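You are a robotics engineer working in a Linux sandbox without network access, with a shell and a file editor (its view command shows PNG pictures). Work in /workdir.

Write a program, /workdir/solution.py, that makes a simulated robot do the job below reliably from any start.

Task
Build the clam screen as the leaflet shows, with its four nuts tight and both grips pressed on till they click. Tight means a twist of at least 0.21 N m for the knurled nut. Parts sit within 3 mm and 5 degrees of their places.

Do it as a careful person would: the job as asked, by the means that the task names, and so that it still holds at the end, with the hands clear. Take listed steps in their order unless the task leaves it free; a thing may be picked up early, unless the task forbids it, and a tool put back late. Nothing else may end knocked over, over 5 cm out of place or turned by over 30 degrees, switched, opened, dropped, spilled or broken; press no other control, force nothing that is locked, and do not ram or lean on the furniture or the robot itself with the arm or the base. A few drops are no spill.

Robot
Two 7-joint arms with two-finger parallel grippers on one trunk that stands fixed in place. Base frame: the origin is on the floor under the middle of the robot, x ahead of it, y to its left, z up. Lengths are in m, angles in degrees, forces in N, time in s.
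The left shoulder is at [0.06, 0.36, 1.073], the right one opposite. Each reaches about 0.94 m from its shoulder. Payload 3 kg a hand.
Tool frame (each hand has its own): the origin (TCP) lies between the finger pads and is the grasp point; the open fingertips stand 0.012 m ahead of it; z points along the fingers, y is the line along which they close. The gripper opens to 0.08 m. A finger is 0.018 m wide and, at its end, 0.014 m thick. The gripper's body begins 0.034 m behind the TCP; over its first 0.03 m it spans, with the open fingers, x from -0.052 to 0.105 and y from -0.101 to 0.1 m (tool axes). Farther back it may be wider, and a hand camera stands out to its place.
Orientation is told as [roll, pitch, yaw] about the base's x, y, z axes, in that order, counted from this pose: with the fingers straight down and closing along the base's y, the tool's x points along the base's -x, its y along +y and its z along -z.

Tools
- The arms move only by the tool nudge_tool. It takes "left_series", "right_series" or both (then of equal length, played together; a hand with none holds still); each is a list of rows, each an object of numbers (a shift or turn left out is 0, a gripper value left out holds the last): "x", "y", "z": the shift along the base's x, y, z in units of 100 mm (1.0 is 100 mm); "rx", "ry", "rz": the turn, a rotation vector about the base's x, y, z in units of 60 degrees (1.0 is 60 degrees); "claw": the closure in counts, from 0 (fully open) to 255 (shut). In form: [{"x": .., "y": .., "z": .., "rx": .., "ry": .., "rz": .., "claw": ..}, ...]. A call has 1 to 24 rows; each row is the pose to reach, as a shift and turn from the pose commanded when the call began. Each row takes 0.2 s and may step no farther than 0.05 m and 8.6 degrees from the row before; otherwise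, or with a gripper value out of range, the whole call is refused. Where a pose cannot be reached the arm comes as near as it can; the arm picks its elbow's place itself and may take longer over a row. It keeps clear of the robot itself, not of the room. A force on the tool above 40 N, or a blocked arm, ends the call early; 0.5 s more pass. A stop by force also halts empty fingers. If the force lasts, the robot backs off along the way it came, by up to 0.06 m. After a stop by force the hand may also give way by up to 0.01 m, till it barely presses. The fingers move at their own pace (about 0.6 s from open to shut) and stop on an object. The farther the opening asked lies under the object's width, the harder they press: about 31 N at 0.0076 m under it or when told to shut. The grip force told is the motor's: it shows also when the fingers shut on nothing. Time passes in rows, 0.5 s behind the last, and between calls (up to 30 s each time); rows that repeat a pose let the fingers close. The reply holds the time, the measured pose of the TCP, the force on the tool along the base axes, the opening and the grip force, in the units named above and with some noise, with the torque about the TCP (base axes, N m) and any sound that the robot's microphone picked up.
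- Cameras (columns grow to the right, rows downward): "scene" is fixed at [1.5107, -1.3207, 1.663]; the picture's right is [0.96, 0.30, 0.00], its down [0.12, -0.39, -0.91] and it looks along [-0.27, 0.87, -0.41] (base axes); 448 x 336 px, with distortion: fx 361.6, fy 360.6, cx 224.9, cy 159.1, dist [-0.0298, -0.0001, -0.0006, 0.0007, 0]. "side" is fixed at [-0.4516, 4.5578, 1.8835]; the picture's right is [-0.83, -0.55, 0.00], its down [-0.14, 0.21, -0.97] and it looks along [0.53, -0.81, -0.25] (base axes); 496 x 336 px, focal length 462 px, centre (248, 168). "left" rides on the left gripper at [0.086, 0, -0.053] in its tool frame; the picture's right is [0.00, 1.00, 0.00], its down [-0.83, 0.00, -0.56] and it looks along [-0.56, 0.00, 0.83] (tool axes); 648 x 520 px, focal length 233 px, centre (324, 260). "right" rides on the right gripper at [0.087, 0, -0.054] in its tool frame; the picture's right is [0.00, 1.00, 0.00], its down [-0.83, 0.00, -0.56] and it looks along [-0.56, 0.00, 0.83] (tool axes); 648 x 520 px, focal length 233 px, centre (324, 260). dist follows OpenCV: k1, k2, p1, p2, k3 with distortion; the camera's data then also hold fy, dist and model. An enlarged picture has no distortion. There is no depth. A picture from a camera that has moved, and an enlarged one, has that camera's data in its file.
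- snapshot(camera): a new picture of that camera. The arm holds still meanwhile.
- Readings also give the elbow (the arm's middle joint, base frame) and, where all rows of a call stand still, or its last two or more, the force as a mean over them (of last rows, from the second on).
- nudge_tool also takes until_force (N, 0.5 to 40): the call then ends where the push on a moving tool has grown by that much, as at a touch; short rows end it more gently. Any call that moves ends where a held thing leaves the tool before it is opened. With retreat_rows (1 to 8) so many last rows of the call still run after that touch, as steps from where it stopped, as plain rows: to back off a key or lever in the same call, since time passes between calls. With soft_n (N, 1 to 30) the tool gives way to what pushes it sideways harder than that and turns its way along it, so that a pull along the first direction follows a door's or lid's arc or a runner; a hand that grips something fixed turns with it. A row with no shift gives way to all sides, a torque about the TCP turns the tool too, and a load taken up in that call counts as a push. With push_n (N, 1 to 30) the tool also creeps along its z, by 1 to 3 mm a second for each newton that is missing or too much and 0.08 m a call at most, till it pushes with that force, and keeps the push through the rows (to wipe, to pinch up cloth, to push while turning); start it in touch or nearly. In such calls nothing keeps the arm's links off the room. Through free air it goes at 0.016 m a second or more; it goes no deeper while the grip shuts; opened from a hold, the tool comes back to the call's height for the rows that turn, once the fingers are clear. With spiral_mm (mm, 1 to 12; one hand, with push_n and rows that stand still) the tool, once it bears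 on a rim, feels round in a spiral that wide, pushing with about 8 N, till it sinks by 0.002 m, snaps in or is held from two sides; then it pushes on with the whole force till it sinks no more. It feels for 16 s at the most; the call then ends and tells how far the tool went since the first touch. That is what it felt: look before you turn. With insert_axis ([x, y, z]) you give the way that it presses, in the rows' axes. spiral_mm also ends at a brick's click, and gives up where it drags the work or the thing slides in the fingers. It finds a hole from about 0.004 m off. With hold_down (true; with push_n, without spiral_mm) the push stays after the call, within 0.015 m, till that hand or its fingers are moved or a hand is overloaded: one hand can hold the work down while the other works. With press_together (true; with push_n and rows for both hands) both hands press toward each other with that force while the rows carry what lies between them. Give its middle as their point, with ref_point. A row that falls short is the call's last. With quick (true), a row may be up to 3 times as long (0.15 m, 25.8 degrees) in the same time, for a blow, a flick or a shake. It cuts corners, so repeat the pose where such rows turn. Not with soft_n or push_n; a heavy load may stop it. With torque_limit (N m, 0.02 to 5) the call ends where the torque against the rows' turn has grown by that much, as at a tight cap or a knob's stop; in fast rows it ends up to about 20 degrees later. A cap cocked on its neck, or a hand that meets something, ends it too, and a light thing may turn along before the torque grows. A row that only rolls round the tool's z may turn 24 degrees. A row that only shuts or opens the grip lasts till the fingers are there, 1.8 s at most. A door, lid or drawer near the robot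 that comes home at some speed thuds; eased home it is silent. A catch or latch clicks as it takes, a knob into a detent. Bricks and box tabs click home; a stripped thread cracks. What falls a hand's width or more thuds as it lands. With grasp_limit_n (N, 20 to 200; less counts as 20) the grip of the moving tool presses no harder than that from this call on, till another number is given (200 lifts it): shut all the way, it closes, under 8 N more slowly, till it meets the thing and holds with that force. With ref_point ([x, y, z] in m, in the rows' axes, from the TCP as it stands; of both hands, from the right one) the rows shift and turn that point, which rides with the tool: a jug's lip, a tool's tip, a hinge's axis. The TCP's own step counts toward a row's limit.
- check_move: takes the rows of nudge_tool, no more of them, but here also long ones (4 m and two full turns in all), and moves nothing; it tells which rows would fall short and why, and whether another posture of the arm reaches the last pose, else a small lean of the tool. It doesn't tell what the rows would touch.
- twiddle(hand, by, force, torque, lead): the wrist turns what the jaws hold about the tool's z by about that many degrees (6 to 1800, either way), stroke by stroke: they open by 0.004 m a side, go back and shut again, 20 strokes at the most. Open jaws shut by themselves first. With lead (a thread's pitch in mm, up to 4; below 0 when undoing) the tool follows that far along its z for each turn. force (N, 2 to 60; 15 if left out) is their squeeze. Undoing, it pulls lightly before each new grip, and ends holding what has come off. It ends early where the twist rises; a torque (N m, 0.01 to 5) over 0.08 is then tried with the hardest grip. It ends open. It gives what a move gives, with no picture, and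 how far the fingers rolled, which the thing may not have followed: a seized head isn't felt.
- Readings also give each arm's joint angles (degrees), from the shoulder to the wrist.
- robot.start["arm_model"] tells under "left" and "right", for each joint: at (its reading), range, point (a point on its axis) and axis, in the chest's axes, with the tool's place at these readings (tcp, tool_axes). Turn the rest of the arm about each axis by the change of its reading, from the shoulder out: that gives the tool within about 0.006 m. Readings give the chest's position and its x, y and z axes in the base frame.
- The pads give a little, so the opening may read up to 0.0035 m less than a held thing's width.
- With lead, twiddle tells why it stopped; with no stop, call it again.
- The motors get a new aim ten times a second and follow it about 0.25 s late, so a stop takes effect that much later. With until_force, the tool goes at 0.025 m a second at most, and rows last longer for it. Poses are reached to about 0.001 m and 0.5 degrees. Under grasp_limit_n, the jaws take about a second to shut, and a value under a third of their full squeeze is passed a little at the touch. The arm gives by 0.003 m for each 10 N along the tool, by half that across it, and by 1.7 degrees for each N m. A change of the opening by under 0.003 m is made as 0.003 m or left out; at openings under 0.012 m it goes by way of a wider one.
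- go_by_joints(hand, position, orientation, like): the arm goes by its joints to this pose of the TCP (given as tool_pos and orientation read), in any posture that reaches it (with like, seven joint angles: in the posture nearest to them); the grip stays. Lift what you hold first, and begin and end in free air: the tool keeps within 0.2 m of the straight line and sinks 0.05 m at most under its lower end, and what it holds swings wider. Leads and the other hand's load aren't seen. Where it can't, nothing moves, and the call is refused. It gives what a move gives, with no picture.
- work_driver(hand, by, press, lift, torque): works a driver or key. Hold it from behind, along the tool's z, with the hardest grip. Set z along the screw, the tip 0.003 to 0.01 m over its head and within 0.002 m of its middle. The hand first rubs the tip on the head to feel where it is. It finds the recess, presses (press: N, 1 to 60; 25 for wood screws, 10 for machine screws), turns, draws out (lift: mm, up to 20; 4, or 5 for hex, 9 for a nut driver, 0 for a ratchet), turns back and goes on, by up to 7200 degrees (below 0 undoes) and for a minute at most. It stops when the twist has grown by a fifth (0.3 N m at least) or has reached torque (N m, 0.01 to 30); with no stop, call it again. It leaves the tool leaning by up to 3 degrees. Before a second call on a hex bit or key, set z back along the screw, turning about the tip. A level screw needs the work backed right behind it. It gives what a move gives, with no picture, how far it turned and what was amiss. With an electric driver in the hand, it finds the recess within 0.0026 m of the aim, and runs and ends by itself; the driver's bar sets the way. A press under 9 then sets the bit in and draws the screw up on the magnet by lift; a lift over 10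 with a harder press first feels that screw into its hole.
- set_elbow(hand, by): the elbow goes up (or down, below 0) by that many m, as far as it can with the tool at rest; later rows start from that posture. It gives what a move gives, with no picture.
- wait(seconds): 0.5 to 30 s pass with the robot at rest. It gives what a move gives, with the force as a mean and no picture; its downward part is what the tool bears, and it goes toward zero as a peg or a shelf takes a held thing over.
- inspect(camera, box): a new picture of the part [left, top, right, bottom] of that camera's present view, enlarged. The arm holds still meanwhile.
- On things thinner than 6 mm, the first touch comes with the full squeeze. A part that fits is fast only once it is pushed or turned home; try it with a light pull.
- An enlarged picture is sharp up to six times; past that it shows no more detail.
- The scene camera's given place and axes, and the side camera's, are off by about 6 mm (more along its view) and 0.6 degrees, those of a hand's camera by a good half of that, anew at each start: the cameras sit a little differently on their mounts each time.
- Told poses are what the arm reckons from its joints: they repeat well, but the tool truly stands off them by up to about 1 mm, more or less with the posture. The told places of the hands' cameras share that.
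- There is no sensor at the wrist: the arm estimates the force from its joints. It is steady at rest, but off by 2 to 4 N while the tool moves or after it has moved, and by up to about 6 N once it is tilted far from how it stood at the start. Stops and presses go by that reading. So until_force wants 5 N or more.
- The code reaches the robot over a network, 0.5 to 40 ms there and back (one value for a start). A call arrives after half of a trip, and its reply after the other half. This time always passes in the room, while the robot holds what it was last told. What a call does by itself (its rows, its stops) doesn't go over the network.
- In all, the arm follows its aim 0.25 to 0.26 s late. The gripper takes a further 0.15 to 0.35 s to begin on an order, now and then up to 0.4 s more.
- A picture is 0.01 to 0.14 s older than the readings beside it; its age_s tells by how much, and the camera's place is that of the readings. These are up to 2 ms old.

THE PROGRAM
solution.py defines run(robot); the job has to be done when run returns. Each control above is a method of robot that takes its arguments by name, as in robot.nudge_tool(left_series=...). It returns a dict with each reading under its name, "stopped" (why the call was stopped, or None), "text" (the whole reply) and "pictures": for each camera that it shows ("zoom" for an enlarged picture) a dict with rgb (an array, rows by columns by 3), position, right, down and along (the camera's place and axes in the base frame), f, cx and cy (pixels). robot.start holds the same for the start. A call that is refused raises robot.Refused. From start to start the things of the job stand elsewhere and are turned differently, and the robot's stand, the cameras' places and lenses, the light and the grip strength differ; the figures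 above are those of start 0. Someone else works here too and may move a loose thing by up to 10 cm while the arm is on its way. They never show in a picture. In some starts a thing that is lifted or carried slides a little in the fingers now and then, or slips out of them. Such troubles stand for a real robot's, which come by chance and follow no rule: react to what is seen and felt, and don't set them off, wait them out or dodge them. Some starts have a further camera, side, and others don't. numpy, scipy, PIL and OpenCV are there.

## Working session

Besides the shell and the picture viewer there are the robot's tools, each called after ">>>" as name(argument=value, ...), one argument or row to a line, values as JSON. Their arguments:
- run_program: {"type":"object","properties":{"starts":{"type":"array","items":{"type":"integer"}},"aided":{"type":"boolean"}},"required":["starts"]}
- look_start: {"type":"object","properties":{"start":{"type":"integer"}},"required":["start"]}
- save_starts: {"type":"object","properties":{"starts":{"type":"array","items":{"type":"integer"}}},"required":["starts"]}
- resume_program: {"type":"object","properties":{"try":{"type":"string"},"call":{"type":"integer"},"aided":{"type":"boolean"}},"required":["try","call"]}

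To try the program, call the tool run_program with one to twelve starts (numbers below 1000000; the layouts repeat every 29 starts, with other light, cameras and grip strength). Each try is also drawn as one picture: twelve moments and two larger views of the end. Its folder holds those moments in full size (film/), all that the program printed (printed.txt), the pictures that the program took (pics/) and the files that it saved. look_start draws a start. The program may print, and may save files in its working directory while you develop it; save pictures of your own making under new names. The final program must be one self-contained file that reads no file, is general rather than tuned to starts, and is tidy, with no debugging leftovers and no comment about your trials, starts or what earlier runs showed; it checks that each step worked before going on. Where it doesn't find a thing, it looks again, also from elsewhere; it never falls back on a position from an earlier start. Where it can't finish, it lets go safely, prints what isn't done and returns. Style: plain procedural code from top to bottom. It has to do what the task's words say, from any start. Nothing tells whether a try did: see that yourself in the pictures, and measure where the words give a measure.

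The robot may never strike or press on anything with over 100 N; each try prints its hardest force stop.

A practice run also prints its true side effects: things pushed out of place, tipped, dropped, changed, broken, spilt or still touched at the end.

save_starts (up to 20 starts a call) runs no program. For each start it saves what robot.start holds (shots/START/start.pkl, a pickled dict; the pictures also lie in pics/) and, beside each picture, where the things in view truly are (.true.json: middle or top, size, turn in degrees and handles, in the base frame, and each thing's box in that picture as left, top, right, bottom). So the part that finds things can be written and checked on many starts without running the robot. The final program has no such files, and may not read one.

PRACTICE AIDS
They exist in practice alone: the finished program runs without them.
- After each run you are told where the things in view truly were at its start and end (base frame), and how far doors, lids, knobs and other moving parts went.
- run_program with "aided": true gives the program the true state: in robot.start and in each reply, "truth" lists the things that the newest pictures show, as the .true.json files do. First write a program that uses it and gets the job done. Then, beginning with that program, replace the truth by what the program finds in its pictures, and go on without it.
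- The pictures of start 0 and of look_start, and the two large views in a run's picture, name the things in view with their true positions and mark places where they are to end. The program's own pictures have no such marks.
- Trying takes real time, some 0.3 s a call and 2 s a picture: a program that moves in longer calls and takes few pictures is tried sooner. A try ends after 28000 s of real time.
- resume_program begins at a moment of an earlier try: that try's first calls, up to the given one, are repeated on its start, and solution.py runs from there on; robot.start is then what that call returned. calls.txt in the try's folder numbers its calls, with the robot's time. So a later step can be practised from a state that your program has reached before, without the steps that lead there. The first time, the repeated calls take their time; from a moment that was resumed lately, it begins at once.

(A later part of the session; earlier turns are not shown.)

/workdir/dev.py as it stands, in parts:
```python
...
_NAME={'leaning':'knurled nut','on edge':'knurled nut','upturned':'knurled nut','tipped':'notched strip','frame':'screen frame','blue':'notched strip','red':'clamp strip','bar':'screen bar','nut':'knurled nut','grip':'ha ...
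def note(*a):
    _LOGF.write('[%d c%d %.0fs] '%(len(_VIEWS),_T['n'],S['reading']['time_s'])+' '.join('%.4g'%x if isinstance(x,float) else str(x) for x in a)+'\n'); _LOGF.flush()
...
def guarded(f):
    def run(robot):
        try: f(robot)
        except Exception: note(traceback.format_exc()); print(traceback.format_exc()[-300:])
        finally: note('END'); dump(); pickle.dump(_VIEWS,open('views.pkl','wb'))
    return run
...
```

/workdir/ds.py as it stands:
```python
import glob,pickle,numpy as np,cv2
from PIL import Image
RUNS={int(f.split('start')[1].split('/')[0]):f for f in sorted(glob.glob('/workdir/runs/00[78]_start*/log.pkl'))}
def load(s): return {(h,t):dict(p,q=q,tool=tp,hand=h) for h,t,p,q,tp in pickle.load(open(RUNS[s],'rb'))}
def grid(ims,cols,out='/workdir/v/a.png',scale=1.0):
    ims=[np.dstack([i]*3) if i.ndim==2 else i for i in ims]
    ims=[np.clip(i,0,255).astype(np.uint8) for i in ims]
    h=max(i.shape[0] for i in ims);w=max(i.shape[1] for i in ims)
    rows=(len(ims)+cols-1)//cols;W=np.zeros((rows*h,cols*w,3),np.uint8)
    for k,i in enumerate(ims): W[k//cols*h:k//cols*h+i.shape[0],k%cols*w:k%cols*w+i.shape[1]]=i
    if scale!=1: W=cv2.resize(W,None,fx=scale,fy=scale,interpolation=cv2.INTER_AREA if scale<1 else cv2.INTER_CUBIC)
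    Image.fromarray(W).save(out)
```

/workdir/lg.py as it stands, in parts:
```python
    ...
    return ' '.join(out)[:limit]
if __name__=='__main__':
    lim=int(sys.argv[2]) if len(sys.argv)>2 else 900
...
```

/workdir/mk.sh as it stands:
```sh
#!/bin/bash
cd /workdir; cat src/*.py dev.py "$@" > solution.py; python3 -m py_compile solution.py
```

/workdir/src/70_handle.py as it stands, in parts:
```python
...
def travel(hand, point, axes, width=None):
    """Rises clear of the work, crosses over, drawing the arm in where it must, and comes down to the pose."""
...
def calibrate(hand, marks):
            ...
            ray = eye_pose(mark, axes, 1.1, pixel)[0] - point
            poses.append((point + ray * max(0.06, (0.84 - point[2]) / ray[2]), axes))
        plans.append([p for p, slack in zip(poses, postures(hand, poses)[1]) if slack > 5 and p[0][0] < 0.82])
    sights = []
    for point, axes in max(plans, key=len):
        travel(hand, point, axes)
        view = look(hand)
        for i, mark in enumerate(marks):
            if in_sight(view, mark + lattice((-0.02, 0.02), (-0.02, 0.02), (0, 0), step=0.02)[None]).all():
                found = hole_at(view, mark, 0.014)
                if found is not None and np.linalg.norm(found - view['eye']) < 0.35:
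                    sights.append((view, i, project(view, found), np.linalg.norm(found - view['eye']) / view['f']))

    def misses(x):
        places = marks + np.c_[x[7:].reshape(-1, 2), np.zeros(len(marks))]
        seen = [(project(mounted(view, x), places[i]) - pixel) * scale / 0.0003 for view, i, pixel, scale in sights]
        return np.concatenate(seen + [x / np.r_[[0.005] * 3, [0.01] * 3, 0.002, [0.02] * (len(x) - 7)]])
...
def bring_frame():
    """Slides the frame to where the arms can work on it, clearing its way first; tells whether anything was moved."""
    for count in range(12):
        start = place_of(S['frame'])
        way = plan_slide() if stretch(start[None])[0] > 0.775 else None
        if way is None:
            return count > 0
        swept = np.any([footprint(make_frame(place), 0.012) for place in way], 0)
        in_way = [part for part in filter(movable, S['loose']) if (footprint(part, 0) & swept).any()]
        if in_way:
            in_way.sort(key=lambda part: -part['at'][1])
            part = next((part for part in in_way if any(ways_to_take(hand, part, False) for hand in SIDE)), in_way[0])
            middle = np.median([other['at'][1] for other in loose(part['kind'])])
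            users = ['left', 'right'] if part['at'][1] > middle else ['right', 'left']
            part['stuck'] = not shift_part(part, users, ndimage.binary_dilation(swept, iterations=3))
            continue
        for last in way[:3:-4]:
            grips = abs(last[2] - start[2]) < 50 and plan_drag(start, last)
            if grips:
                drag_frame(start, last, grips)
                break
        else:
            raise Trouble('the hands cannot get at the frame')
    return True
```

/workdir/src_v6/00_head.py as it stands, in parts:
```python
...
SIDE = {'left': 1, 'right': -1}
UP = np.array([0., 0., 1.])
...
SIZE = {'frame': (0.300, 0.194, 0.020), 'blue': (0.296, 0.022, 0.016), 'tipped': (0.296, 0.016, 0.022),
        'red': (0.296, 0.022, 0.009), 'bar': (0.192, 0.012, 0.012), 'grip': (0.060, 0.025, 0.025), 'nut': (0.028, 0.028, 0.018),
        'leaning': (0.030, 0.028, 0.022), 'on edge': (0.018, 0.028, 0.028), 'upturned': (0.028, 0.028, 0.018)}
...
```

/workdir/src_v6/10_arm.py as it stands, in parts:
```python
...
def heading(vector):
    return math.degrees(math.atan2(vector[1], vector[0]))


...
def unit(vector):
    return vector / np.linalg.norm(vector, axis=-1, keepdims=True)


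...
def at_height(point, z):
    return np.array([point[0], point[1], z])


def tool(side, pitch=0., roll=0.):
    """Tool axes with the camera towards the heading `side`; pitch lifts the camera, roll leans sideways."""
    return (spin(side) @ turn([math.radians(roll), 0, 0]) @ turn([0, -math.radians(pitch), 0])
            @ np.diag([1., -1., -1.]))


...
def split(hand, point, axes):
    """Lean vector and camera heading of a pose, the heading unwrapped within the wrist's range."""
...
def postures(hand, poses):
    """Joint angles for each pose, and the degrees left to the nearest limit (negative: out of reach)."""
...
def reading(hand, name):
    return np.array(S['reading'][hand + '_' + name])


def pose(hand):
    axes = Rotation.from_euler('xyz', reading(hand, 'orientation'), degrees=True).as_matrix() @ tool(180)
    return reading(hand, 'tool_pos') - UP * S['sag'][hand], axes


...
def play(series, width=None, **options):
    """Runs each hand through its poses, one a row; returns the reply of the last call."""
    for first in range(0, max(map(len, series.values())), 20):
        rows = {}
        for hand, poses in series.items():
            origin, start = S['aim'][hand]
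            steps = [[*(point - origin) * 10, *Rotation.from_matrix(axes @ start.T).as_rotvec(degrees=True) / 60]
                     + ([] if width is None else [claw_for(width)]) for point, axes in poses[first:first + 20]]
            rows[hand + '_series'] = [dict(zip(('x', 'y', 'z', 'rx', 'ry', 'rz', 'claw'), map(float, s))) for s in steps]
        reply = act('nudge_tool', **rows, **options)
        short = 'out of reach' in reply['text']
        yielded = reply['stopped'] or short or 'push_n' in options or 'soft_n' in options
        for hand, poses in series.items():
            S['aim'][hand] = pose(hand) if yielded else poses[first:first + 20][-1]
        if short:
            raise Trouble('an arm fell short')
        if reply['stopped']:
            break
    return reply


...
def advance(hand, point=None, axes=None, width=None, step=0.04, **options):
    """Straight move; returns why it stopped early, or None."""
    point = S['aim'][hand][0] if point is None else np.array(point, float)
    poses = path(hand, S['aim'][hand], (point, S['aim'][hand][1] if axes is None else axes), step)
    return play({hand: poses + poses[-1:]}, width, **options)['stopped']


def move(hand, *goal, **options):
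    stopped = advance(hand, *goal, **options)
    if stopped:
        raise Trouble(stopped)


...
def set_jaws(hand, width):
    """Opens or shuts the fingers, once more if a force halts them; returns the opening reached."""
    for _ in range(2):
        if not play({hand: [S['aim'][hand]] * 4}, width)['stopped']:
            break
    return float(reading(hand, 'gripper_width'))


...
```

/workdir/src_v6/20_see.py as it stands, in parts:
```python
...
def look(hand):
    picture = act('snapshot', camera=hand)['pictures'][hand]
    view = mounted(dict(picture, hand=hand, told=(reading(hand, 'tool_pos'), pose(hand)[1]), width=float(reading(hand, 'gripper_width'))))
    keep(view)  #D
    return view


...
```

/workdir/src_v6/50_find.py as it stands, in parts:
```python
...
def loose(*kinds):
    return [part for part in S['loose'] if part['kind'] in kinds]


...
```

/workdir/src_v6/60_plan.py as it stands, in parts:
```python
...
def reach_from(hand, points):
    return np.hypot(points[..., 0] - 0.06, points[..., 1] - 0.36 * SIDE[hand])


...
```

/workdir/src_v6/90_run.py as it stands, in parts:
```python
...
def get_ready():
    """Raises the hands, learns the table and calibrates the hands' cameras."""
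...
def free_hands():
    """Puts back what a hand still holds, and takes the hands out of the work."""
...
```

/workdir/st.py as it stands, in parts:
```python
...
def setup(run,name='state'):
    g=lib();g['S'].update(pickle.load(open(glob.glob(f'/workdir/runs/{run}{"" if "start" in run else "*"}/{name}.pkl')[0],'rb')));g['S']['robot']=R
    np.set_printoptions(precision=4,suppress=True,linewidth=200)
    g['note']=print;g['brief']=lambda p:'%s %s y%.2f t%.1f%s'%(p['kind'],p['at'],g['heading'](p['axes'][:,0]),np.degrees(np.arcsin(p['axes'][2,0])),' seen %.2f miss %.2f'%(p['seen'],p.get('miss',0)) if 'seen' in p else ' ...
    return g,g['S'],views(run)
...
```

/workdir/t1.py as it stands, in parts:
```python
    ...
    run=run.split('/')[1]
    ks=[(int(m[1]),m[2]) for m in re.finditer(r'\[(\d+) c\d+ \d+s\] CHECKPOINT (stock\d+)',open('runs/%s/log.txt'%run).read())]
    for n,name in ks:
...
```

>>> run_program(
  starts=[1,11,13,15,17,18,20,21,22,23],
  aided=true,
)

```text
start 1: the program ran to its end; ended at 577 s after 261 calls; force stops 0; side effects: none; picture: runs/032_start1/film.png
truly, at the start (base frame, m): screen frame middle [0.854, -0.04, 0.749], turned -83.0 degrees; notched strip middle [0.806, 0.174, 0.74], turned -1.0 degrees; clamp strip middle [0.807, 0.228, 0.736], turned -1.0 degrees; notched strip middle [0.808, 0.282, 0.74], turned -1.0 degrees; clamp strip middle [0.835, 0.38, 0.732], turned -20.0 degrees; screen bar middle [0.632, -0.388, 0.738], turned 3.0 degrees; screen bar middle [0.675, -0.385, 0.738], turned 3.0 degrees; screen bar middle [0.718, -0.383, 0.738], turned 3.0 degrees; screen bar middle [0.761, -0.38, 0.738], turned 3.0 degrees; screen bar middle [0.804, -0.378, 0.738], turned 3.0 degrees;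 screen bar middle [0.846, -0.375, 0.738], turned 3.0 degrees; screen bar middle [0.891, -0.373, 0.738], turned -177.0 degrees; hand grip middle [0.607, 0.135, 0.732], turned -70.0 degrees; hand grip middle [0.686, -0.182, 0.732], turned 87.0 degrees; knurled nut middle [0.696, -0.053, 0.729], turned -97.0 degrees; knurled nut middle [0.623, -0.204, 0.729], turned -129.0 degrees
truly, at the end (base frame, m): screen frame middle [0.67, -0.011, 0.749], turned -91.0 degrees; notched strip middle [0.724, -0.011, 0.748], turned -92.0 degrees; clamp strip middle [0.807, 0.228, 0.736], turned -1.0 degrees; notched strip middle [0.756, -0.012, 0.748], turned -91.0 degrees; clamp strip middle [0.835, 0.38, 0.732], turned -20.0 degrees; screen bar middle [0.632, -0.388, 0.738], turned 3.0 degrees; screen bar middle [0.675, -0.385, 0.738], turned 3.0 degrees; screen bar middle [0.718, -0.383, 0.738], turned 3.0 degrees; screen bar middle [0.761, -0.38, 0.738], turned 3.0 degrees; screen bar middle [0.804, -0.378, 0.738], turned 3.0 degrees; screen bar middle [0.846, -0.375, 0.738], turned 3.0 degrees; screen bar middle [0.891, -0.373, 0.738], turned -177.0 degrees; hand grip middle [0.752, 0.49, 0.732], turned 4.0 degrees; hand grip middle [0.742, -0.542, 0.732], turned -19.0 degrees; knurled nut middle [0.654, -0.532, 0.729], turned -158.0 degrees; knurled nut middle [0.623, -0.204, 0.729], turned -129.0 degrees
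Not in place or not fast: notched strip, bar, bar, bar, bar,

start 11: the program ran to its end; ended at 421 s after 183 calls; force stops 0; side effects: none; picture: runs/032_start11/film.png
truly, at the start (base frame, m): screen frame middle [0.8, -0.116, 0.749], turned -88.0 degrees; notched strip middle [0.739, 0.088, 0.74], turned -3.0 degrees; clamp strip middle [0.742, 0.142, 0.736], turned -3.0 degrees; notched strip middle [0.745, 0.196, 0.74], turned -3.0 degrees; clamp strip middle [0.769, 0.321, 0.731], turned -33.0 degrees; screen bar middle [0.605, -0.472, 0.738], turned -1.0 degrees; screen bar middle [0.648, -0.472, 0.738], turned -1.0 degrees; screen bar middle [0.691, -0.473, 0.738], turned -1.0 degrees; screen bar middle [0.734, -0.473, 0.738], turned -1.0 degrees; screen bar middle [0.777, -0.473, 0.738], turned -1.0 degrees; screen bar middle [0.82, -0.474, 0.738], turned -1.0 degrees; screen bar middle [0.864, -0.474, 0.738], turned 179.0 degrees; hand grip middle [0.557, 0.012, 0.732], turned -45.0 degrees; hand grip middle [0.676, -0.311, 0.732], turned 2.0 degrees; knurled nut middle [0.614, -0.196, 0.729], turned 118.0 degrees; knurled nut middle [0.607, -0.12, 0.729], turned -53.0 degrees
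truly, at the end (base frame, m): screen frame middle [0.62, -0.09, 0.749], turned -90.0 degrees; notched strip middle [0.739, 0.088, 0.74], turned -3.0 degrees; clamp strip middle [0.742, 0.142, 0.736], turned -3.0 degrees; notched strip middle [0.726, 0.119, 0.74], turned -3.0 degrees; clamp strip middle [0.768, 0.321, 0.731], turned -33.0 degrees; screen bar middle [0.605, -0.472, 0.738], turned -1.0 degrees; screen bar middle [0.648, -0.472, 0.738], turned -1.0 degrees; screen bar middle [0.691, -0.473, 0.738], turned -1.0 degrees; screen bar middle [0.734, -0.473, 0.738], turned -1.0 degrees; screen bar middle [0.777, -0.473, 0.738], turned -1.0 degrees; screen bar middle [0.82, -0.474, 0.738], turned -1.0 degrees; screen bar middle [0.864, -0.474, 0.738], turned 179.0 degrees; hand grip middle [0.729, 0.31, 0.732], turned -111.0 degrees; hand grip middle [0.676, -0.311, 0.732], turned 2.0 degrees; knurled nut middle [0.595, -0.32, 0.729], turned 122.0 degrees; knurled nut middle [0.778, 0.387, 0.729], turned -6.0 degrees
Not in place or not fast: notched strip, notched strip, bar,

start 13: the program ran to its end; ended at 865 s after 430 calls; force stops 0; side effects: none; picture: runs/032_start13/film.png
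truly, at the start (base frame, m): screen frame middle [0.785, 0.006, 0.749], turned -86.0 degrees; notched strip middle [0.779, 0.227, 0.74], turned -5.0 degrees; clamp strip middle [0.784, 0.281, 0.736], turned -5.0 degrees; notched strip middle [0.788, 0.335, 0.74], turned -5.0 degrees; clamp strip middle [0.774, 0.422, 0.731], turned 168.0 degrees; screen bar middle [0.592, -0.3, 0.738], turned -15.0 degrees; screen bar middle [0.633, -0.311, 0.738], turned -15.0 degrees; screen bar middle [0.675, -0.322, 0.738], turned -15.0 degrees; screen bar middle [0.716, -0.334, 0.738], turned -15.0 degrees; screen bar middle [0.758, -0.345, 0.738], turned -15.0 degrees; screen bar middle [0.799, -0.356, 0.738], turned -15.0 degrees; screen bar middle [0.842, -0.368, 0.738], turned 165.0 degrees; hand grip middle [0.569, -0.016, 0.732], turned -174.0 degrees; hand grip middle [0.633, -0.147, 0.732], turned -121.0 degrees; knurled nut middle [0.643, -0.002, 0.729], turned 130.0 degrees; knurled nut middle [0.569, -0.071, 0.729], turned 52.0 degrees
truly, at the end (base frame, m): screen frame middle [0.666, 0.01, 0.749], turned -86.0 degrees; notched strip middle [0.582, 0.005, 0.748], turned -86.0 degrees; clamp strip middle [0.784, 0.281, 0.736], turned -5.0 degrees; notched strip middle [0.752, 0.015, 0.748], turned -86.0 degrees; clamp strip middle [0.774, 0.422, 0.731], turned 168.0 degrees; screen bar middle [0.591, -0.3, 0.738], turned -15.0 degrees; screen bar middle [0.631, -0.225, 0.74], turned -21.0 degrees; screen bar middle [0.674, -0.089, 0.752], turned -86.0 degrees; screen bar middle [0.671, -0.056, 0.752], turned 94.0 degrees; screen bar middle [0.669, -0.023, 0.752], turned -86.0 degrees; screen bar middle [0.668, 0.01, 0.752], turned 94.0 degrees; screen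 bar middle [0.665, 0.043, 0.752], turned 94.0 degrees; hand grip middle [0.741, 0.505, 0.732], turned -68.0 degrees; hand grip middle [0.713, -0.549, 0.732], turned -51.0 degrees; knurled nut middle [0.61, 0.396, 0.729], turned -2.0 degrees; knurled nut middle [0.678, -0.475, 0.729], turned -139.0 degrees
Not in place or not fast: bar, bar, clamp strip, clamp strip

start 15: the program ran to its end; ended at 972 s after 481 calls; force stops 0; side effects: none; picture: runs/032_start15/film.png
truly, at the start (base frame, m): screen frame middle [0.784, 0.042, 0.749], turned -90.0 degrees; notched strip middle [0.766, 0.28, 0.74], turned -5.0 degrees; clamp strip middle [0.771, 0.334, 0.736], turned -5.0 degrees; notched strip middle [0.775, 0.388, 0.74], turned -5.0 degrees; clamp strip middle [0.851, 0.487, 0.727], turned 10.0 degrees; screen bar middle [0.639, -0.246, 0.738], turned -21.0 degrees; screen bar middle [0.679, -0.261, 0.738], turned -21.0 degrees; screen bar middle [0.719, -0.277, 0.738], turned -21.0 degrees; screen bar middle [0.759, -0.293, 0.738], turned -21.0 degrees; screen bar middle [0.799, -0.308, 0.738], turned -21.0 degrees; screen bar middle [0.839, -0.324, 0.738], turned -21.0 degrees; screen bar middle [0.881, -0.34, 0.738], turned 159.0 degrees; hand grip middle [0.584, 0.139, 0.732], turned 94.0 degrees; hand grip middle [0.555, -0.11, 0.732], turned 120.0 degrees; knurled nut middle [0.526, 0.189, 0.729], turned 79.0 degrees; knurled nut middle [0.601, -0.012, 0.729], turned 79.0 degrees
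truly, at the end (base frame, m): screen frame middle [0.661, 0.03, 0.749], turned -90.0 degrees; notched strip middle [0.746, 0.031, 0.748], turned -90.0 degrees; clamp strip middle [0.771, 0.334, 0.736], turned -5.0 degrees; notched strip middle [0.576, 0.03, 0.748], turned -90.0 degrees; clamp strip middle [0.851, 0.487, 0.727], turned 10.0 degrees; screen bar middle [0.672, -0.109, 0.749], turned -63.0 degrees; screen bar middle [0.662, -0.069, 0.752], turned 90.0 degrees; screen bar middle [0.662, -0.036, 0.752], turned -90.0 degrees; screen bar middle [0.661, -0.003, 0.752], turned -90.0 degrees; screen bar middle [0.66, 0.096, 0.752], turned -90.0 degrees; screen bar middle [0.661, 0.03, 0.752], turned -90.0 degrees; screen bar middle [0.661, 0.063, 0.752], turned 90.0 degrees; hand grip middle [0.695, 0.54, 0.732], turned 96.0 degrees; hand grip middle [0.713, -0.446, 0.732], turned 72.0 degrees; knurled nut middle [0.526, 0.189, 0.729], turned 79.0 degrees; knurled nut middle [0.585, -0.183, 0.729], turned -176.0 degrees
Not in place or not fast: bar, clamp strip, clamp strip, nut

start 17: the program ran to its end; ended at 1257 s after 693 calls; force stops 0; side effects: none; picture: runs/032_start17/film.png
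truly, at the start (base frame, m): screen frame middle [0.792, -0.122, 0.749], turned -69.0 degrees; notched strip middle [0.764, 0.136, 0.74], turned 0.0 degrees; clamp strip middle [0.764, 0.19, 0.736], turned 0.0 degrees; notched strip middle [0.764, 0.244, 0.74], turned 0.0 degrees; clamp strip middle [0.762, 0.339, 0.731], turned -14.0 degrees; screen bar middle [0.608, -0.45, 0.738], turned 7.0 degrees; screen bar middle [0.65, -0.444, 0.738], turned 7.0 degrees; screen bar middle [0.693, -0.439, 0.738], turned 7.0 degrees; screen bar middle [0.736, -0.433, 0.738], turned 7.0 degrees; screen bar middle [0.778, -0.428, 0.738], turned 7.0 degrees; screen bar middle [0.821, -0.422, 0.738], turned 7.0 degrees; screen bar middle [0.865, -0.417, 0.738], turned -173.0 degrees; hand grip middle [0.751, 0.081, 0.732], turned 174.0 degrees; hand grip middle [0.526, -0.344, 0.732], turned -14.0 degrees; knurled nut middle [0.588, 0.01, 0.729], turned -44.0 degrees; knurled nut middle [0.604, -0.202, 0.729], turned 38.0 degrees
truly, at the end (base frame, m): screen frame middle [0.63, -0.06, 0.749], turned -89.0 degrees; notched strip middle [0.545, -0.061, 0.748], turned 91.0 degrees; clamp strip middle [0.544, -0.061, 0.76], turned 91.0 degrees; notched strip middle [0.715, -0.059, 0.748], turned -89.0 degrees; clamp strip middle [0.715, -0.059, 0.76], turned -89.0 degrees; screen bar middle [0.631, -0.126, 0.752], turned 91.0 degrees; screen bar middle [0.631, -0.159, 0.752], turned -89.0 degrees; screen bar middle [0.63, -0.094, 0.752], turned -89.0 degrees; screen bar middle [0.63, -0.06, 0.752], turned -89.0 degrees; screen bar middle [0.629, -0.027, 0.752], turned -89.0 degrees; screen bar middle [0.63, 0.006, 0.752], turned 91.0 degrees; screen bar middle [0.629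, 0.038, 0.752], turned -89.0 degrees; hand grip middle [0.628, 0.078, 0.77], turned 80.0 degrees; hand grip middle [0.631, -0.198, 0.77], turned -26.0 degrees; knurled nut middle [0.546, -0.196, 0.78], turned 4.0 degrees; knurled nut middle [0.716, -0.194, 0.78], turned -171.0 degrees
The screen is built.

start 18: the program ran to its end; ended at 1287 s after 696 calls; force stops 0; side effects: none; picture: runs/032_start18/film.png
truly, at the start (base frame, m): screen frame middle [0.794, -0.07, 0.749], turned -100.0 degrees; notched strip middle [0.714, 0.17, 0.74], turned 3.0 degrees; clamp strip middle [0.712, 0.224, 0.736], turned 3.0 degrees; notched strip middle [0.727, 0.404, 0.728], turned 3.0 degrees; clamp strip middle [0.707, 0.332, 0.736], turned 3.0 degrees; screen bar middle [0.566, -0.381, 0.738], turned -1.0 degrees; screen bar middle [0.609, -0.382, 0.738], turned -1.0 degrees; screen bar middle [0.652, -0.382, 0.738], turned -1.0 degrees; screen bar middle [0.695, -0.383, 0.738], turned -1.0 degrees; screen bar middle [0.738, -0.384, 0.738], turned -1.0 degrees; screen bar middle [0.781, -0.384, 0.738], turned -1.0 degrees; screen bar middle [0.825, -0.385, 0.738], turned 179.0 degrees; hand grip middle [0.625, -0.227, 0.732], turned -176.0 degrees; hand grip middle [0.544, -0.027, 0.732], turned 162.0 degrees; knurled nut middle [0.581, 0.042, 0.729], turned 75.0 degrees; knurled nut middle [0.608, -0.128, 0.729], turned -102.0 degrees
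truly, at the end (base frame, m): screen frame middle [0.64, -0.03, 0.749], turned -90.0 degrees; notched strip middle [0.555, -0.03, 0.748], turned 90.0 degrees; clamp strip middle [0.554, -0.03, 0.76], turned -90.0 degrees; notched strip middle [0.726, -0.029, 0.748], turned -90.0 degrees; clamp strip middle [0.725, -0.03, 0.76], turned -90.0 degrees; screen bar middle [0.64, -0.128, 0.752], turned -90.0 degrees; screen bar middle [0.64, -0.095, 0.752], turned -90.0 degrees; screen bar middle [0.641, -0.03, 0.752], turned 90.0 degrees; screen bar middle [0.641, -0.063, 0.752], turned -90.0 degrees; screen bar middle [0.641, 0.003, 0.752], turned -90.0 degrees; screen bar middle [0.64, 0.036, 0.752], turned -90.0 degrees; screen bar middle [0.639, 0.07, 0.752], turned -90.0 degrees; hand grip middle [0.622, -0.195, 0.732], turned 91.0 degrees; hand grip middle [0.64, 0.108, 0.77], turned 81.0 degrees; knurled nut middle [0.725, 0.105, 0.78], turned -110.0 degrees; knurled nut middle [0.555, -0.165, 0.78], turned 95.0 degrees
Not in place or not fast: grip.

start 20: the program ran to its end; ended at 488 s after 225 calls; force stops 0; side effects: none; picture: runs/032_start20/film.png
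truly, at the start (base frame, m): screen frame middle [0.772, -0.068, 0.749], turned -89.0 degrees; notched strip middle [0.812, 0.165, 0.74], turned 5.0 degrees; clamp strip middle [0.807, 0.219, 0.736], turned 5.0 degrees; notched strip middle [0.802, 0.273, 0.74], turned 5.0 degrees; clamp strip middle [0.771, 0.384, 0.731], turned -26.0 degrees; screen bar middle [0.583, -0.473, 0.738], turned 7.0 degrees; screen bar middle [0.626, -0.468, 0.738], turned 7.0 degrees; screen bar middle [0.669, -0.462, 0.738], turned 7.0 degrees; screen bar middle [0.711, -0.457, 0.738], turned 7.0 degrees; screen bar middle [0.754, -0.452, 0.738], turned 7.0 degrees; screen bar middle [0.797, -0.446, 0.738], turned 7.0 degrees; screen bar middle [0.841, -0.441, 0.738], turned -173.0 degrees; hand grip middle [0.58, 0.163, 0.732], turned 25.0 degrees; hand grip middle [0.53, -0.257, 0.732], turned -19.0 degrees; knurled nut middle [0.603, -0.174, 0.729], turned -91.0 degrees; knurled nut middle [0.566, -0.025, 0.729], turned -16.0 degrees
truly, at the end (base frame, m): screen frame middle [0.635, -0.041, 0.749], turned -89.0 degrees; notched strip middle [0.686, -0.039, 0.748], turned -90.0 degrees; clamp strip middle [0.807, 0.219, 0.736], turned 5.0 degrees; notched strip middle [0.721, -0.04, 0.748], turned -89.0 degrees; clamp strip middle [0.771, 0.384, 0.731], turned -26.0 degrees; screen bar middle [0.583, -0.473, 0.738], turned 7.0 degrees; screen bar middle [0.626, -0.468, 0.738], turned 7.0 degrees; screen bar middle [0.669, -0.462, 0.738], turned 7.0 degrees; screen bar middle [0.711, -0.457, 0.738], turned 7.0 degrees; screen bar middle [0.754, -0.452, 0.738], turned 7.0 degrees; screen bar middle [0.797, -0.446, 0.738], turned 7.0 degrees; screen bar middle [0.841,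 -0.441, 0.738], turned -173.0 degrees; hand grip middle [0.58, 0.163, 0.732], turned 25.0 degrees; hand grip middle [0.53, -0.257, 0.732], turned -19.0 degrees; knurled nut middle [0.679, -0.287, 0.729], turned 5.0 degrees; knurled nut middle [0.618, 0.304, 0.729], turned -112.0 degrees
Not in place or not fast: notched strip, bar, bar, bar, bar,

start 21: the program ran to its end; ended at 1009 s after 517 calls; force stops 0; side effects: none; picture: runs/032_start21/film.png
truly, at the start (base frame, m): screen frame middle [0.77, -0.05, 0.749], turned -90.0 degrees; notched strip middle [0.762, 0.168, 0.74], turned -12.0 degrees; clamp strip middle [0.773, 0.221, 0.736], turned -12.0 degrees; notched strip middle [0.785, 0.274, 0.74], turned -12.0 degrees; clamp strip middle [0.684, 0.419, 0.724], turned 5.0 degrees; screen bar middle [0.637, -0.394, 0.738], turned 2.0 degrees; screen bar middle [0.68, -0.393, 0.738], turned 2.0 degrees; screen bar middle [0.723, -0.392, 0.738], turned 2.0 degrees; screen bar middle [0.766, -0.39, 0.738], turned 2.0 degrees; screen bar middle [0.809, -0.389, 0.738], turned 2.0 degrees; screen bar middle [0.852, -0.388, 0.738], turned 2.0 degrees; screen bar middle [0.896, -0.386, 0.738], turned -178.0 degrees; hand grip middle [0.584, 0.031, 0.732], turned 5.0 degrees; hand grip middle [0.827, -0.251, 0.732], turned -14.0 degrees; knurled nut middle [0.573, 0.194, 0.729], turned -178.0 degrees; knurled nut middle [0.552, 0.083, 0.729], turned -96.0 degrees
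truly, at the end (base frame, m): screen frame middle [0.641, -0.03, 0.749], turned -90.0 degrees; notched strip middle [0.555, -0.029, 0.748], turned 89.0 degrees; clamp strip middle [0.746, 0.135, 0.724], turned -12.0 degrees; notched strip middle [0.726, -0.03, 0.748], turned -90.0 degrees; clamp strip middle [0.726, -0.031, 0.76], turned 89.0 degrees; screen bar middle [0.64, -0.095, 0.752], turned -90.0 degrees; screen bar middle [0.64, -0.128, 0.752], turned -90.0 degrees; screen bar middle [0.639, -0.062, 0.752], turned -91.0 degrees; screen bar middle [0.641, -0.029, 0.752], turned -90.0 degrees; screen bar middle [0.641, 0.003, 0.752], turned -90.0 degrees; screen bar middle [0.642, 0.036, 0.752], turned -90.0 degrees; screen bar middle [0.641, 0.069, 0.752], turned -90.0 degrees; hand grip middle [0.656, 0.497, 0.732], turned 93.0 degrees; hand grip middle [0.992, 0.062, 0.732], turned 129.0 degrees; knurled nut middle [0.573, 0.194, 0.729], turned -178.0 degrees; knurled nut middle [0.606, 0.35, 0.729], turned -53.0 degrees
Not in place or not fast: clamp strip, nut, nut, nut, nut, g

start 22: the program ran to its end; ended at 1229 s after 678 calls; force stops 0; side effects: none; picture: runs/032_start22/film.png
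truly, at the start (base frame, m): screen frame middle [0.795, -0.08, 0.749], turned -99.0 degrees; notched strip middle [0.73, 0.129, 0.74], turned 0.0 degrees; clamp strip middle [0.781, 0.187, 0.733], turned 175.0 degrees; notched strip middle [0.732, 0.342, 0.728], turned 176.0 degrees; clamp strip middle [0.789, 0.26, 0.733], turned -3.0 degrees; screen bar middle [0.619, -0.45, 0.738], turned 2.0 degrees; screen bar middle [0.662, -0.448, 0.738], turned 2.0 degrees; screen bar middle [0.705, -0.446, 0.738], turned 2.0 degrees; screen bar middle [0.748, -0.445, 0.738], turned 2.0 degrees; screen bar middle [0.791, -0.443, 0.738], turned 2.0 degrees; screen bar middle [0.834, -0.441, 0.738], turned 2.0 degrees; screen bar middle [0.878, -0.439, 0.738], turned -178.0 degrees; hand grip middle [0.621, 0.01, 0.732], turned -140.0 degrees; hand grip middle [0.688, -0.278, 0.732], turned 150.0 degrees; knurled nut middle [0.622, -0.052, 0.729], turned -117.0 degrees; knurled nut middle [0.586, -0.278, 0.729], turned -137.0 degrees
truly, at the end (base frame, m): screen frame middle [0.633, -0.061, 0.749], turned -89.0 degrees; notched strip middle [0.547, -0.063, 0.748], turned 92.0 degrees; clamp strip middle [0.718, -0.059, 0.76], turned 91.0 degrees; notched strip middle [0.718, -0.058, 0.748], turned 91.0 degrees; clamp strip middle [0.548, -0.063, 0.76], turned -89.0 degrees; screen bar middle [0.635, -0.127, 0.752], turned -88.0 degrees; screen bar middle [0.636, -0.16, 0.752], turned -88.0 degrees; screen bar middle [0.635, -0.094, 0.752], turned -88.0 degrees; screen bar middle [0.633, -0.061, 0.752], turned -88.0 degrees; screen bar middle [0.632, -0.028, 0.752], turned -88.0 degrees; screen bar middle [0.632, 0.005, 0.752], turned -88.0 degrees; screen bar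 middle [0.629, 0.038, 0.752], turned 92.0 degrees; hand grip middle [0.629, 0.077, 0.77], turned 66.0 degrees; hand grip middle [0.636, -0.199, 0.77], turned -135.0 degrees; knurled nut middle [0.544, 0.072, 0.78], turned 36.0 degrees; knurled nut middle [0.721, -0.194, 0.78], turned 116.0 degrees
The screen is built.

start 23: the program ran to its end; ended at 499 s after 221 calls; force stops 0; side effects: none; picture: runs/032_start23/film.png
truly, at the start (base frame, m): screen frame middle [0.806, -0.03, 0.749], turned -101.0 degrees; notched strip middle [0.746, 0.217, 0.74], turned -16.0 degrees; clamp strip middle [0.761, 0.269, 0.736], turned -16.0 degrees; notched strip middle [0.775, 0.321, 0.74], turned -16.0 degrees; clamp strip middle [0.748, 0.434, 0.727], turned 146.0 degrees; screen bar middle [0.631, -0.364, 0.738], turned -1.0 degrees; screen bar middle [0.674, -0.364, 0.738], turned -1.0 degrees; screen bar middle [0.717, -0.365, 0.738], turned -1.0 degrees; screen bar middle [0.76, -0.366, 0.738], turned -1.0 degrees; screen bar middle [0.803, -0.366, 0.738], turned -1.0 degrees; screen bar middle [0.846, -0.367, 0.738], turned -1.0 degrees; screen bar middle [0.89, -0.368, 0.738], turned 179.0 degrees; hand grip middle [0.629, 0.133, 0.732], turned -5.0 degrees; hand grip middle [0.603, 0.103, 0.732], turned 3.0 degrees; knurled nut middle [0.616, 0.047, 0.729], turned 22.0 degrees; knurled nut middle [0.613, -0.091, 0.729], turned 176.0 degrees
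truly, at the end (base frame, m): screen frame middle [0.65, 0.02, 0.749], turned -99.0 degrees; notched strip middle [0.732, 0.179, 0.728], turned -16.0 degrees; clamp strip middle [0.761, 0.269, 0.736], turned -16.0 degrees; notched strip middle [0.734, 0.007, 0.748], turned -99.0 degrees; clamp strip middle [0.748, 0.434, 0.727], turned 146.0 degrees; screen bar middle [0.631, -0.364, 0.738], turned -1.0 degrees; screen bar middle [0.674, -0.364, 0.738], turned -1.0 degrees; screen bar middle [0.717, -0.365, 0.738], turned -1.0 degrees; screen bar middle [0.76, -0.366, 0.738], turned -1.0 degrees; screen bar middle [0.803, -0.366, 0.738], turned -1.0 degrees; screen bar middle [0.846, -0.367, 0.738], turned -1.0 degrees; screen bar middle [0.89, -0.368, 0.738], turned 179.0 degrees; hand grip middle [0.612, 0.432, 0.732], turned -55.0 degrees; hand grip middle [0.699, -0.522, 0.732], turned 65.0 degrees; knurled nut middle [0.766, 0.495, 0.729], turned 78.0 degrees; knurled nut middle [0.564, -0.204, 0.729], turned -97.0 degrees
Not in place or not fast: notched strip, bar, bar, bar, bar,
```

```bash
cd /workdir; python3 lg.py 032 1500 | sed 's/  */ /g; s/|[LR]ba@[0-9]* /b/g; s/tw //g; s/!heard: snap!/snap/g; s/nudge_tool//g; s/<<dropped[^>]*>>//g; s/ c[0-9]*>>/>>/g; s/the hands cannot get at/CANT/g; s/fill < bui[ld]*//g; s/|sh@[0-9]* /s/g'
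```

```text
1 ssssss|DRAG |Lbl@33 |Lbl@39 !blue 0.04!  |UP@46 s<<CANT a notched strip fill@53>> <<CANT a notched strip fill@57>> <<CANT a notched strip fill@61>> <<CANT a notched strip fill@65>> s<<CANT a notched strip fill@72>> END 577s
11 ssss|DRAG |Lbl@29 !blue 0.11!  <<CANT a notched strip fill@36>> <<CANT a notched strip fill@40>> <<CANT a notched strip fill@44>> <<CANT a notched strip fill@48>> <<CANT a notched strip fill@52>> END 421s
13 ssssss|DRAG |Lbl@34 |Lbl@40 !blue 0.01!  |Lbl@47 b!bar 0.12!  bbbb!bar 0.04!  bb<<CANT a bar @90>> <<CANT a bar @94>> <<CANT a bar @98>> <<CANT a bar @102>> <<CANT a bar @106>> <<CANT a bar @110>> END 865s
15 ssss|DRAG |Lbl@29 |Lbl@35 !blue 0.11!  |Lbl@42 bb!bar 0.07!  bbb<<the fingers do not get round the bar take < @71>> b!bar 0.09!  bb<<the fingers do not get round the bar take < @88>> b<<the fingers do not hold the bar check_hold <@94>> bb<<a bar is not in sight @108>> <<a bar is not in sight @112>> <<a bar is not in sight @116>> <<a bar is not in sight @120>> <<a bar is not in sight @124>> <<a bar is not in sight @128>> END 972s
17 ssss|DRAG |Lbl@29 |Lbl@35 !blue 0.04!  |Lbl@42 bb!bar 0.1!  bbb!bar 0.01!  sbbbb|Lre@98 |Lre@104 !red 0.06!  |Lre@111 |Lnu@117 5.9 |Rnu@121 6.0 |Rnu@125 6.1 |Lnu@129 <<the fingers do not hold the nut check_hold <@131>> |Lnu@135 5.0 |Lgr@139 !grip 0.04!  |Lgr@145 8.5 t0.3 snap p-0.9 |Rgr@151 !grip 0.11!  s|Rgr@159 8.5 t0.2 snap p-1.3 END 1257s
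18 sssss|DRAG |Lbl@32 |Lbl@38 !blue 0.13!  |Lbl@45 bbb!bar 0.09!  bb<<the fingers do not hold the bar check_hold <@74>> bb!bar 0.12!  bbb|Lre@104 !red 0.11!  |Lre@111 |Lre@117 |Lnu@123 5.9 |Rnu@127 5.1 |Lnu@131 5.9 |Rnu@135 4.8 |Lgr@139 !grip 0.02!  |Lgr@145 7.2 t0.3 snap p-0.8 <<CANT a grip @151>> <<CANT a grip @155>> <<CANT a grip @159>> <<CANT a grip @163>> <<CANT a grip @167>> <<CANT a grip @171>> END 1287s
20 ssss|DRAG |Lbl@30 |Lbl@36 !blue 0.08!  |UP@43 <<CANT a notched strip fill@47>> <<CANT a notched strip fill@51>> <<CANT a notched strip fill@55>> <<CANT a notched strip fill@59>> <<CANT a notched strip fill@63>> END 488s
21 sss|DRAG |Lbl@27 !blue 0.06!  |UP@34 |Rbl@38 |Lbl@44 b!bar 0.03!  bbbbbb!bar 0.05!  b<<the fingers do not get round the bar take < @89>> bb|Lre@103 !red 0.11! !heard: thud!  |Lre@110 <<CANT a clamp strip fill <@116>> <<CANT a clamp strip fill <@120>> <<CANT a clamp strip fill <@124>> <<CANT a clamp strip fill <@128>> <<CANT a clamp strip fill <@132>> <<CANT a clamp strip fill <@136>> END 1009s
22 sss<<the fingers do not hold the nut check_hold <@23>> s|DRAG |Lbl@33 |Lbl@39 !blue 0.12!  |Lbl@46 bb!bar 0.13!  bbbbbb!bar 0.06!  b|Lre@99 |Lre@105 !red 0.04!  |Lre@112 |Lnu@118 5.7 |Rnu@122 5.8 |Lnu@126 5.6 |Rnu@130 5.6 |Lgr@134 !grip 0.08!  |Lgr@140 7.7 t0.1 snap p-1.0 |Rgr@146 !grip 0.01!  s|Rgr@154 8.1 t0.4 snap p-1.2 END 1229s
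23 ssss|DRAG |Lbl@29 !blue 0.1!  |Lbl@36 <<CANT a notched strip fill@42>> <<CANT a notched strip fill@46>> <<CANT a notched strip fill@50>> <<CANT a notched strip fill@54>> <<CANT a notched strip fill@58>> <<CANT a notched strip fill@62>> END 499s
```

```bash
cd /workdir; cat > tv.py <<'EOF'
from st import *
import sys,re
def last_stock(run):
    m=list(re.finditer(r'\[(\d+) c\d+ \d+s\] CHECKPOINT (stock\d+)',open('runs/%s/log.txt'%run).read()))
    return m
def topview(g,S,vs,c,half=0.2,res=0.001,z=0.738):
    a=np.arange(half,-half,-res); P=np.stack(np.broadcast_arrays(c[0]+a[:,None],c[1]+a[None,:],z),-1)
    tot=0;w=1e-9
    for v in vs:
        k=(g['in_sight'](v,P)*g['unit'](v['eye']-P)[...,2]**40)[...,None]; tot=tot+g['sample'](v,v['rgb'],P)*k; w=w+k
    im=np.ascontiguousarray((tot/w).astype(np.uint8))
    for p in S['loose']:
        q=(np.array(c[:2])+half-g['corners'](p)[:,:2])/res
        cv2.polylines(im,[cv2.convexHull(q[:,::-1].astype(np.int32))],True,(0,255,0),1)
    return im
if __name__=='__main__':
    ims=[]
    for a in sys.argv[1:]:
        run,k,x,y=a.split(':'); m=last_stock(run)[int(k)]
        g,S,V=setup(run,m[2]); n=int(m[1])
        im=topview(g,S,V[n-4:n],(float(x),float(y))); cv2.putText(im,run[4:]+' '+m[2],(3,14),0,0.5,(255,255,255),1); ims.append(im)
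    while len(ims)%3: ims.append(ims[0]*0)
    cv2.imwrite('v/a.png',np.vstack([np.hstack(ims[i:i+3]) for i in range(0,len(ims),3)])[...,::-1])
EOF
python3 tv.py 032_start11:-1:0.7:0.1 032_start13:-1:0.68:-0.22 032_start15:-1:0.68:-0.08 032_start18:-1:0.68:-0.15 032_start21:-1:0.72:0.12 032_start23:-1:0.72:0.17
```

```text
(no output)
```

View /workdir/v/a.png

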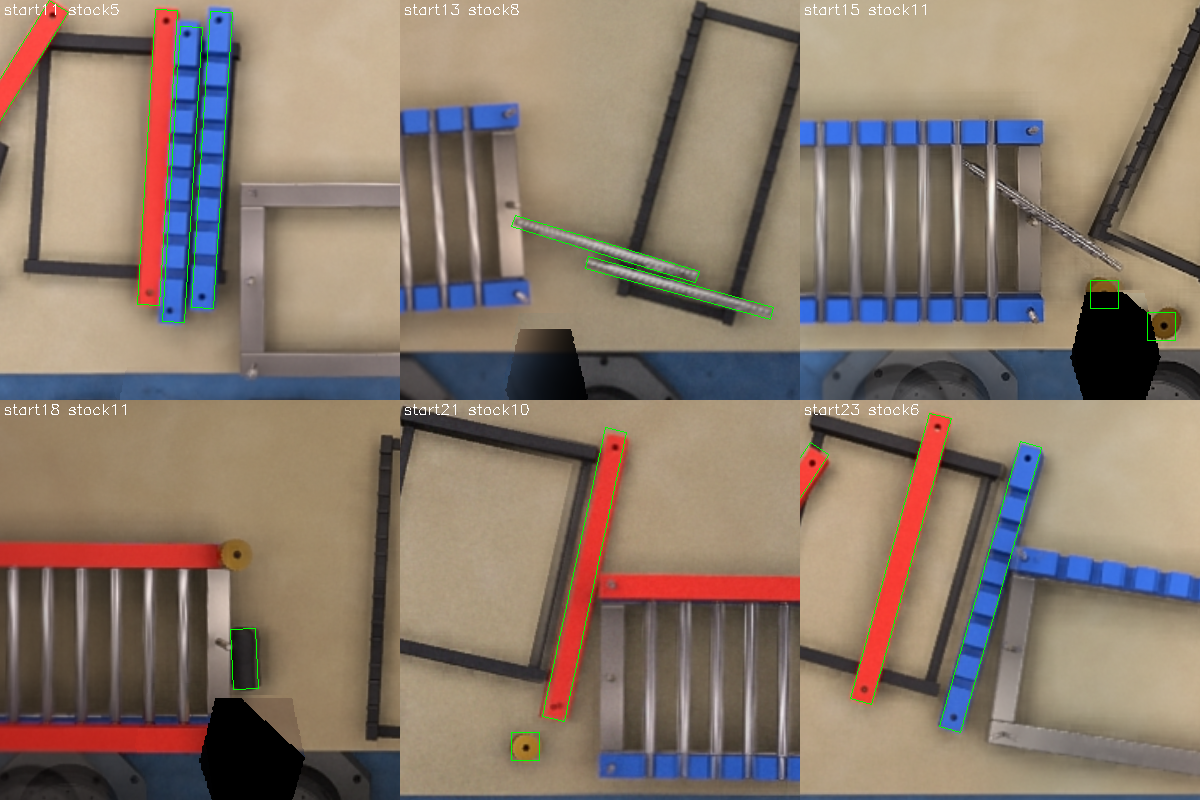

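```bash
cd /workdir; cat > e8.py <<'EOF'
def tr(hand):
    look(hand); return _T['truth']
def near(hand,p):
    c=[t for t in tr(hand) if t['name']==_NAME[p['kind']]]
    t=min(c,key=lambda t:np.linalg.norm(t['centre']-p['at'])); return np.r_[t['centre'],t['yaw']]
def pd(part,along,shift,push,width):
    u=unit(at_height(part['axes'][:,0],0)); 
    if u[0]>0: u=-u
    top=part['at']+u*along+UP*(SIZE[part['kind']][2]/2)
    hand=min(SIDE,key=lambda h:reach_from(h,top))
    yaw=heading(u)+(0 if width else 90)
    o=[(top+UP*0.012,tool(yaw+k,p)) for k in (0,180) for p in (0,)]
    s=postures(hand,o)[1]; pt,ax=o[s.argmax()]
    if s.max()<3: note('unreach',part['kind']); return
    travel(hand,pt+UP*0.06,ax,0.08); a=near(hand,part)
    move(hand,pt+UP*0.008,width=width,step=0.01); set_jaws(hand,width)
    advance(hand,pt-UP*0.008,step=0.002,until_force=5); z=pose(hand)[0][2]-pt[2]
    p0=S['aim'][hand][0]; d=u*shift[0]+np.cross(UP,u)*shift[1]
    play({hand:[(p0,ax)]*3+[(p0+d*t,ax) for t in np.linspace(0,1,16)[1:]]+[(p0+d,ax)]*2},push_n=push)
    f=reading(hand,'contact_force'); st=S['reading']['stopped']; z2=pose(hand)[0][2]-pt[2]
    move(hand,at_height(S['aim'][hand][0],pt[2]+0.06),step=0.01); set_jaws(hand,0.08)
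    b=near(hand,dict(part,at=part['at']+d/2))
    note('PD',part['kind'],'z%.3f'%part['at'][2],'want',d[:2].round(3),'got',(b-a).round(3),'push',push,'dz %.1f %.1f'%(z*1000,z2*1000),f,str(st)[:40])
    part['at']=at_height(b,part['at'][2])
def work():
    get_ready()
    red=min(loose('red'),key=lambda p:p['at'][2]); pd(red,0.03,(0.04,0),6,0); pd(red,0.0,(0,-0.03),6,0)
    blue=max(loose('blue'),key=lambda p:p['at'][2]); pd(blue,0.0495,(0.04,0),6,0); pd(blue,0.0495,(-0.04,0),12,0)
    bar=min(loose('bar'),key=lambda p:p['at'][0]); pd(bar,0,(0.03,0),6,0.006)
    g=min(loose('grip'),key=lambda p:p['at'][0]); pd(g,0,(-0.02,0),6,0.012)
    n=min(loose('nut'),key=lambda p:p['at'][0]); pd(n,0,(-0.015,0),6,0)
    free_hands()
run=guarded(run)
EOF
./mk.sh e8.py
```

```text
(no output)
```

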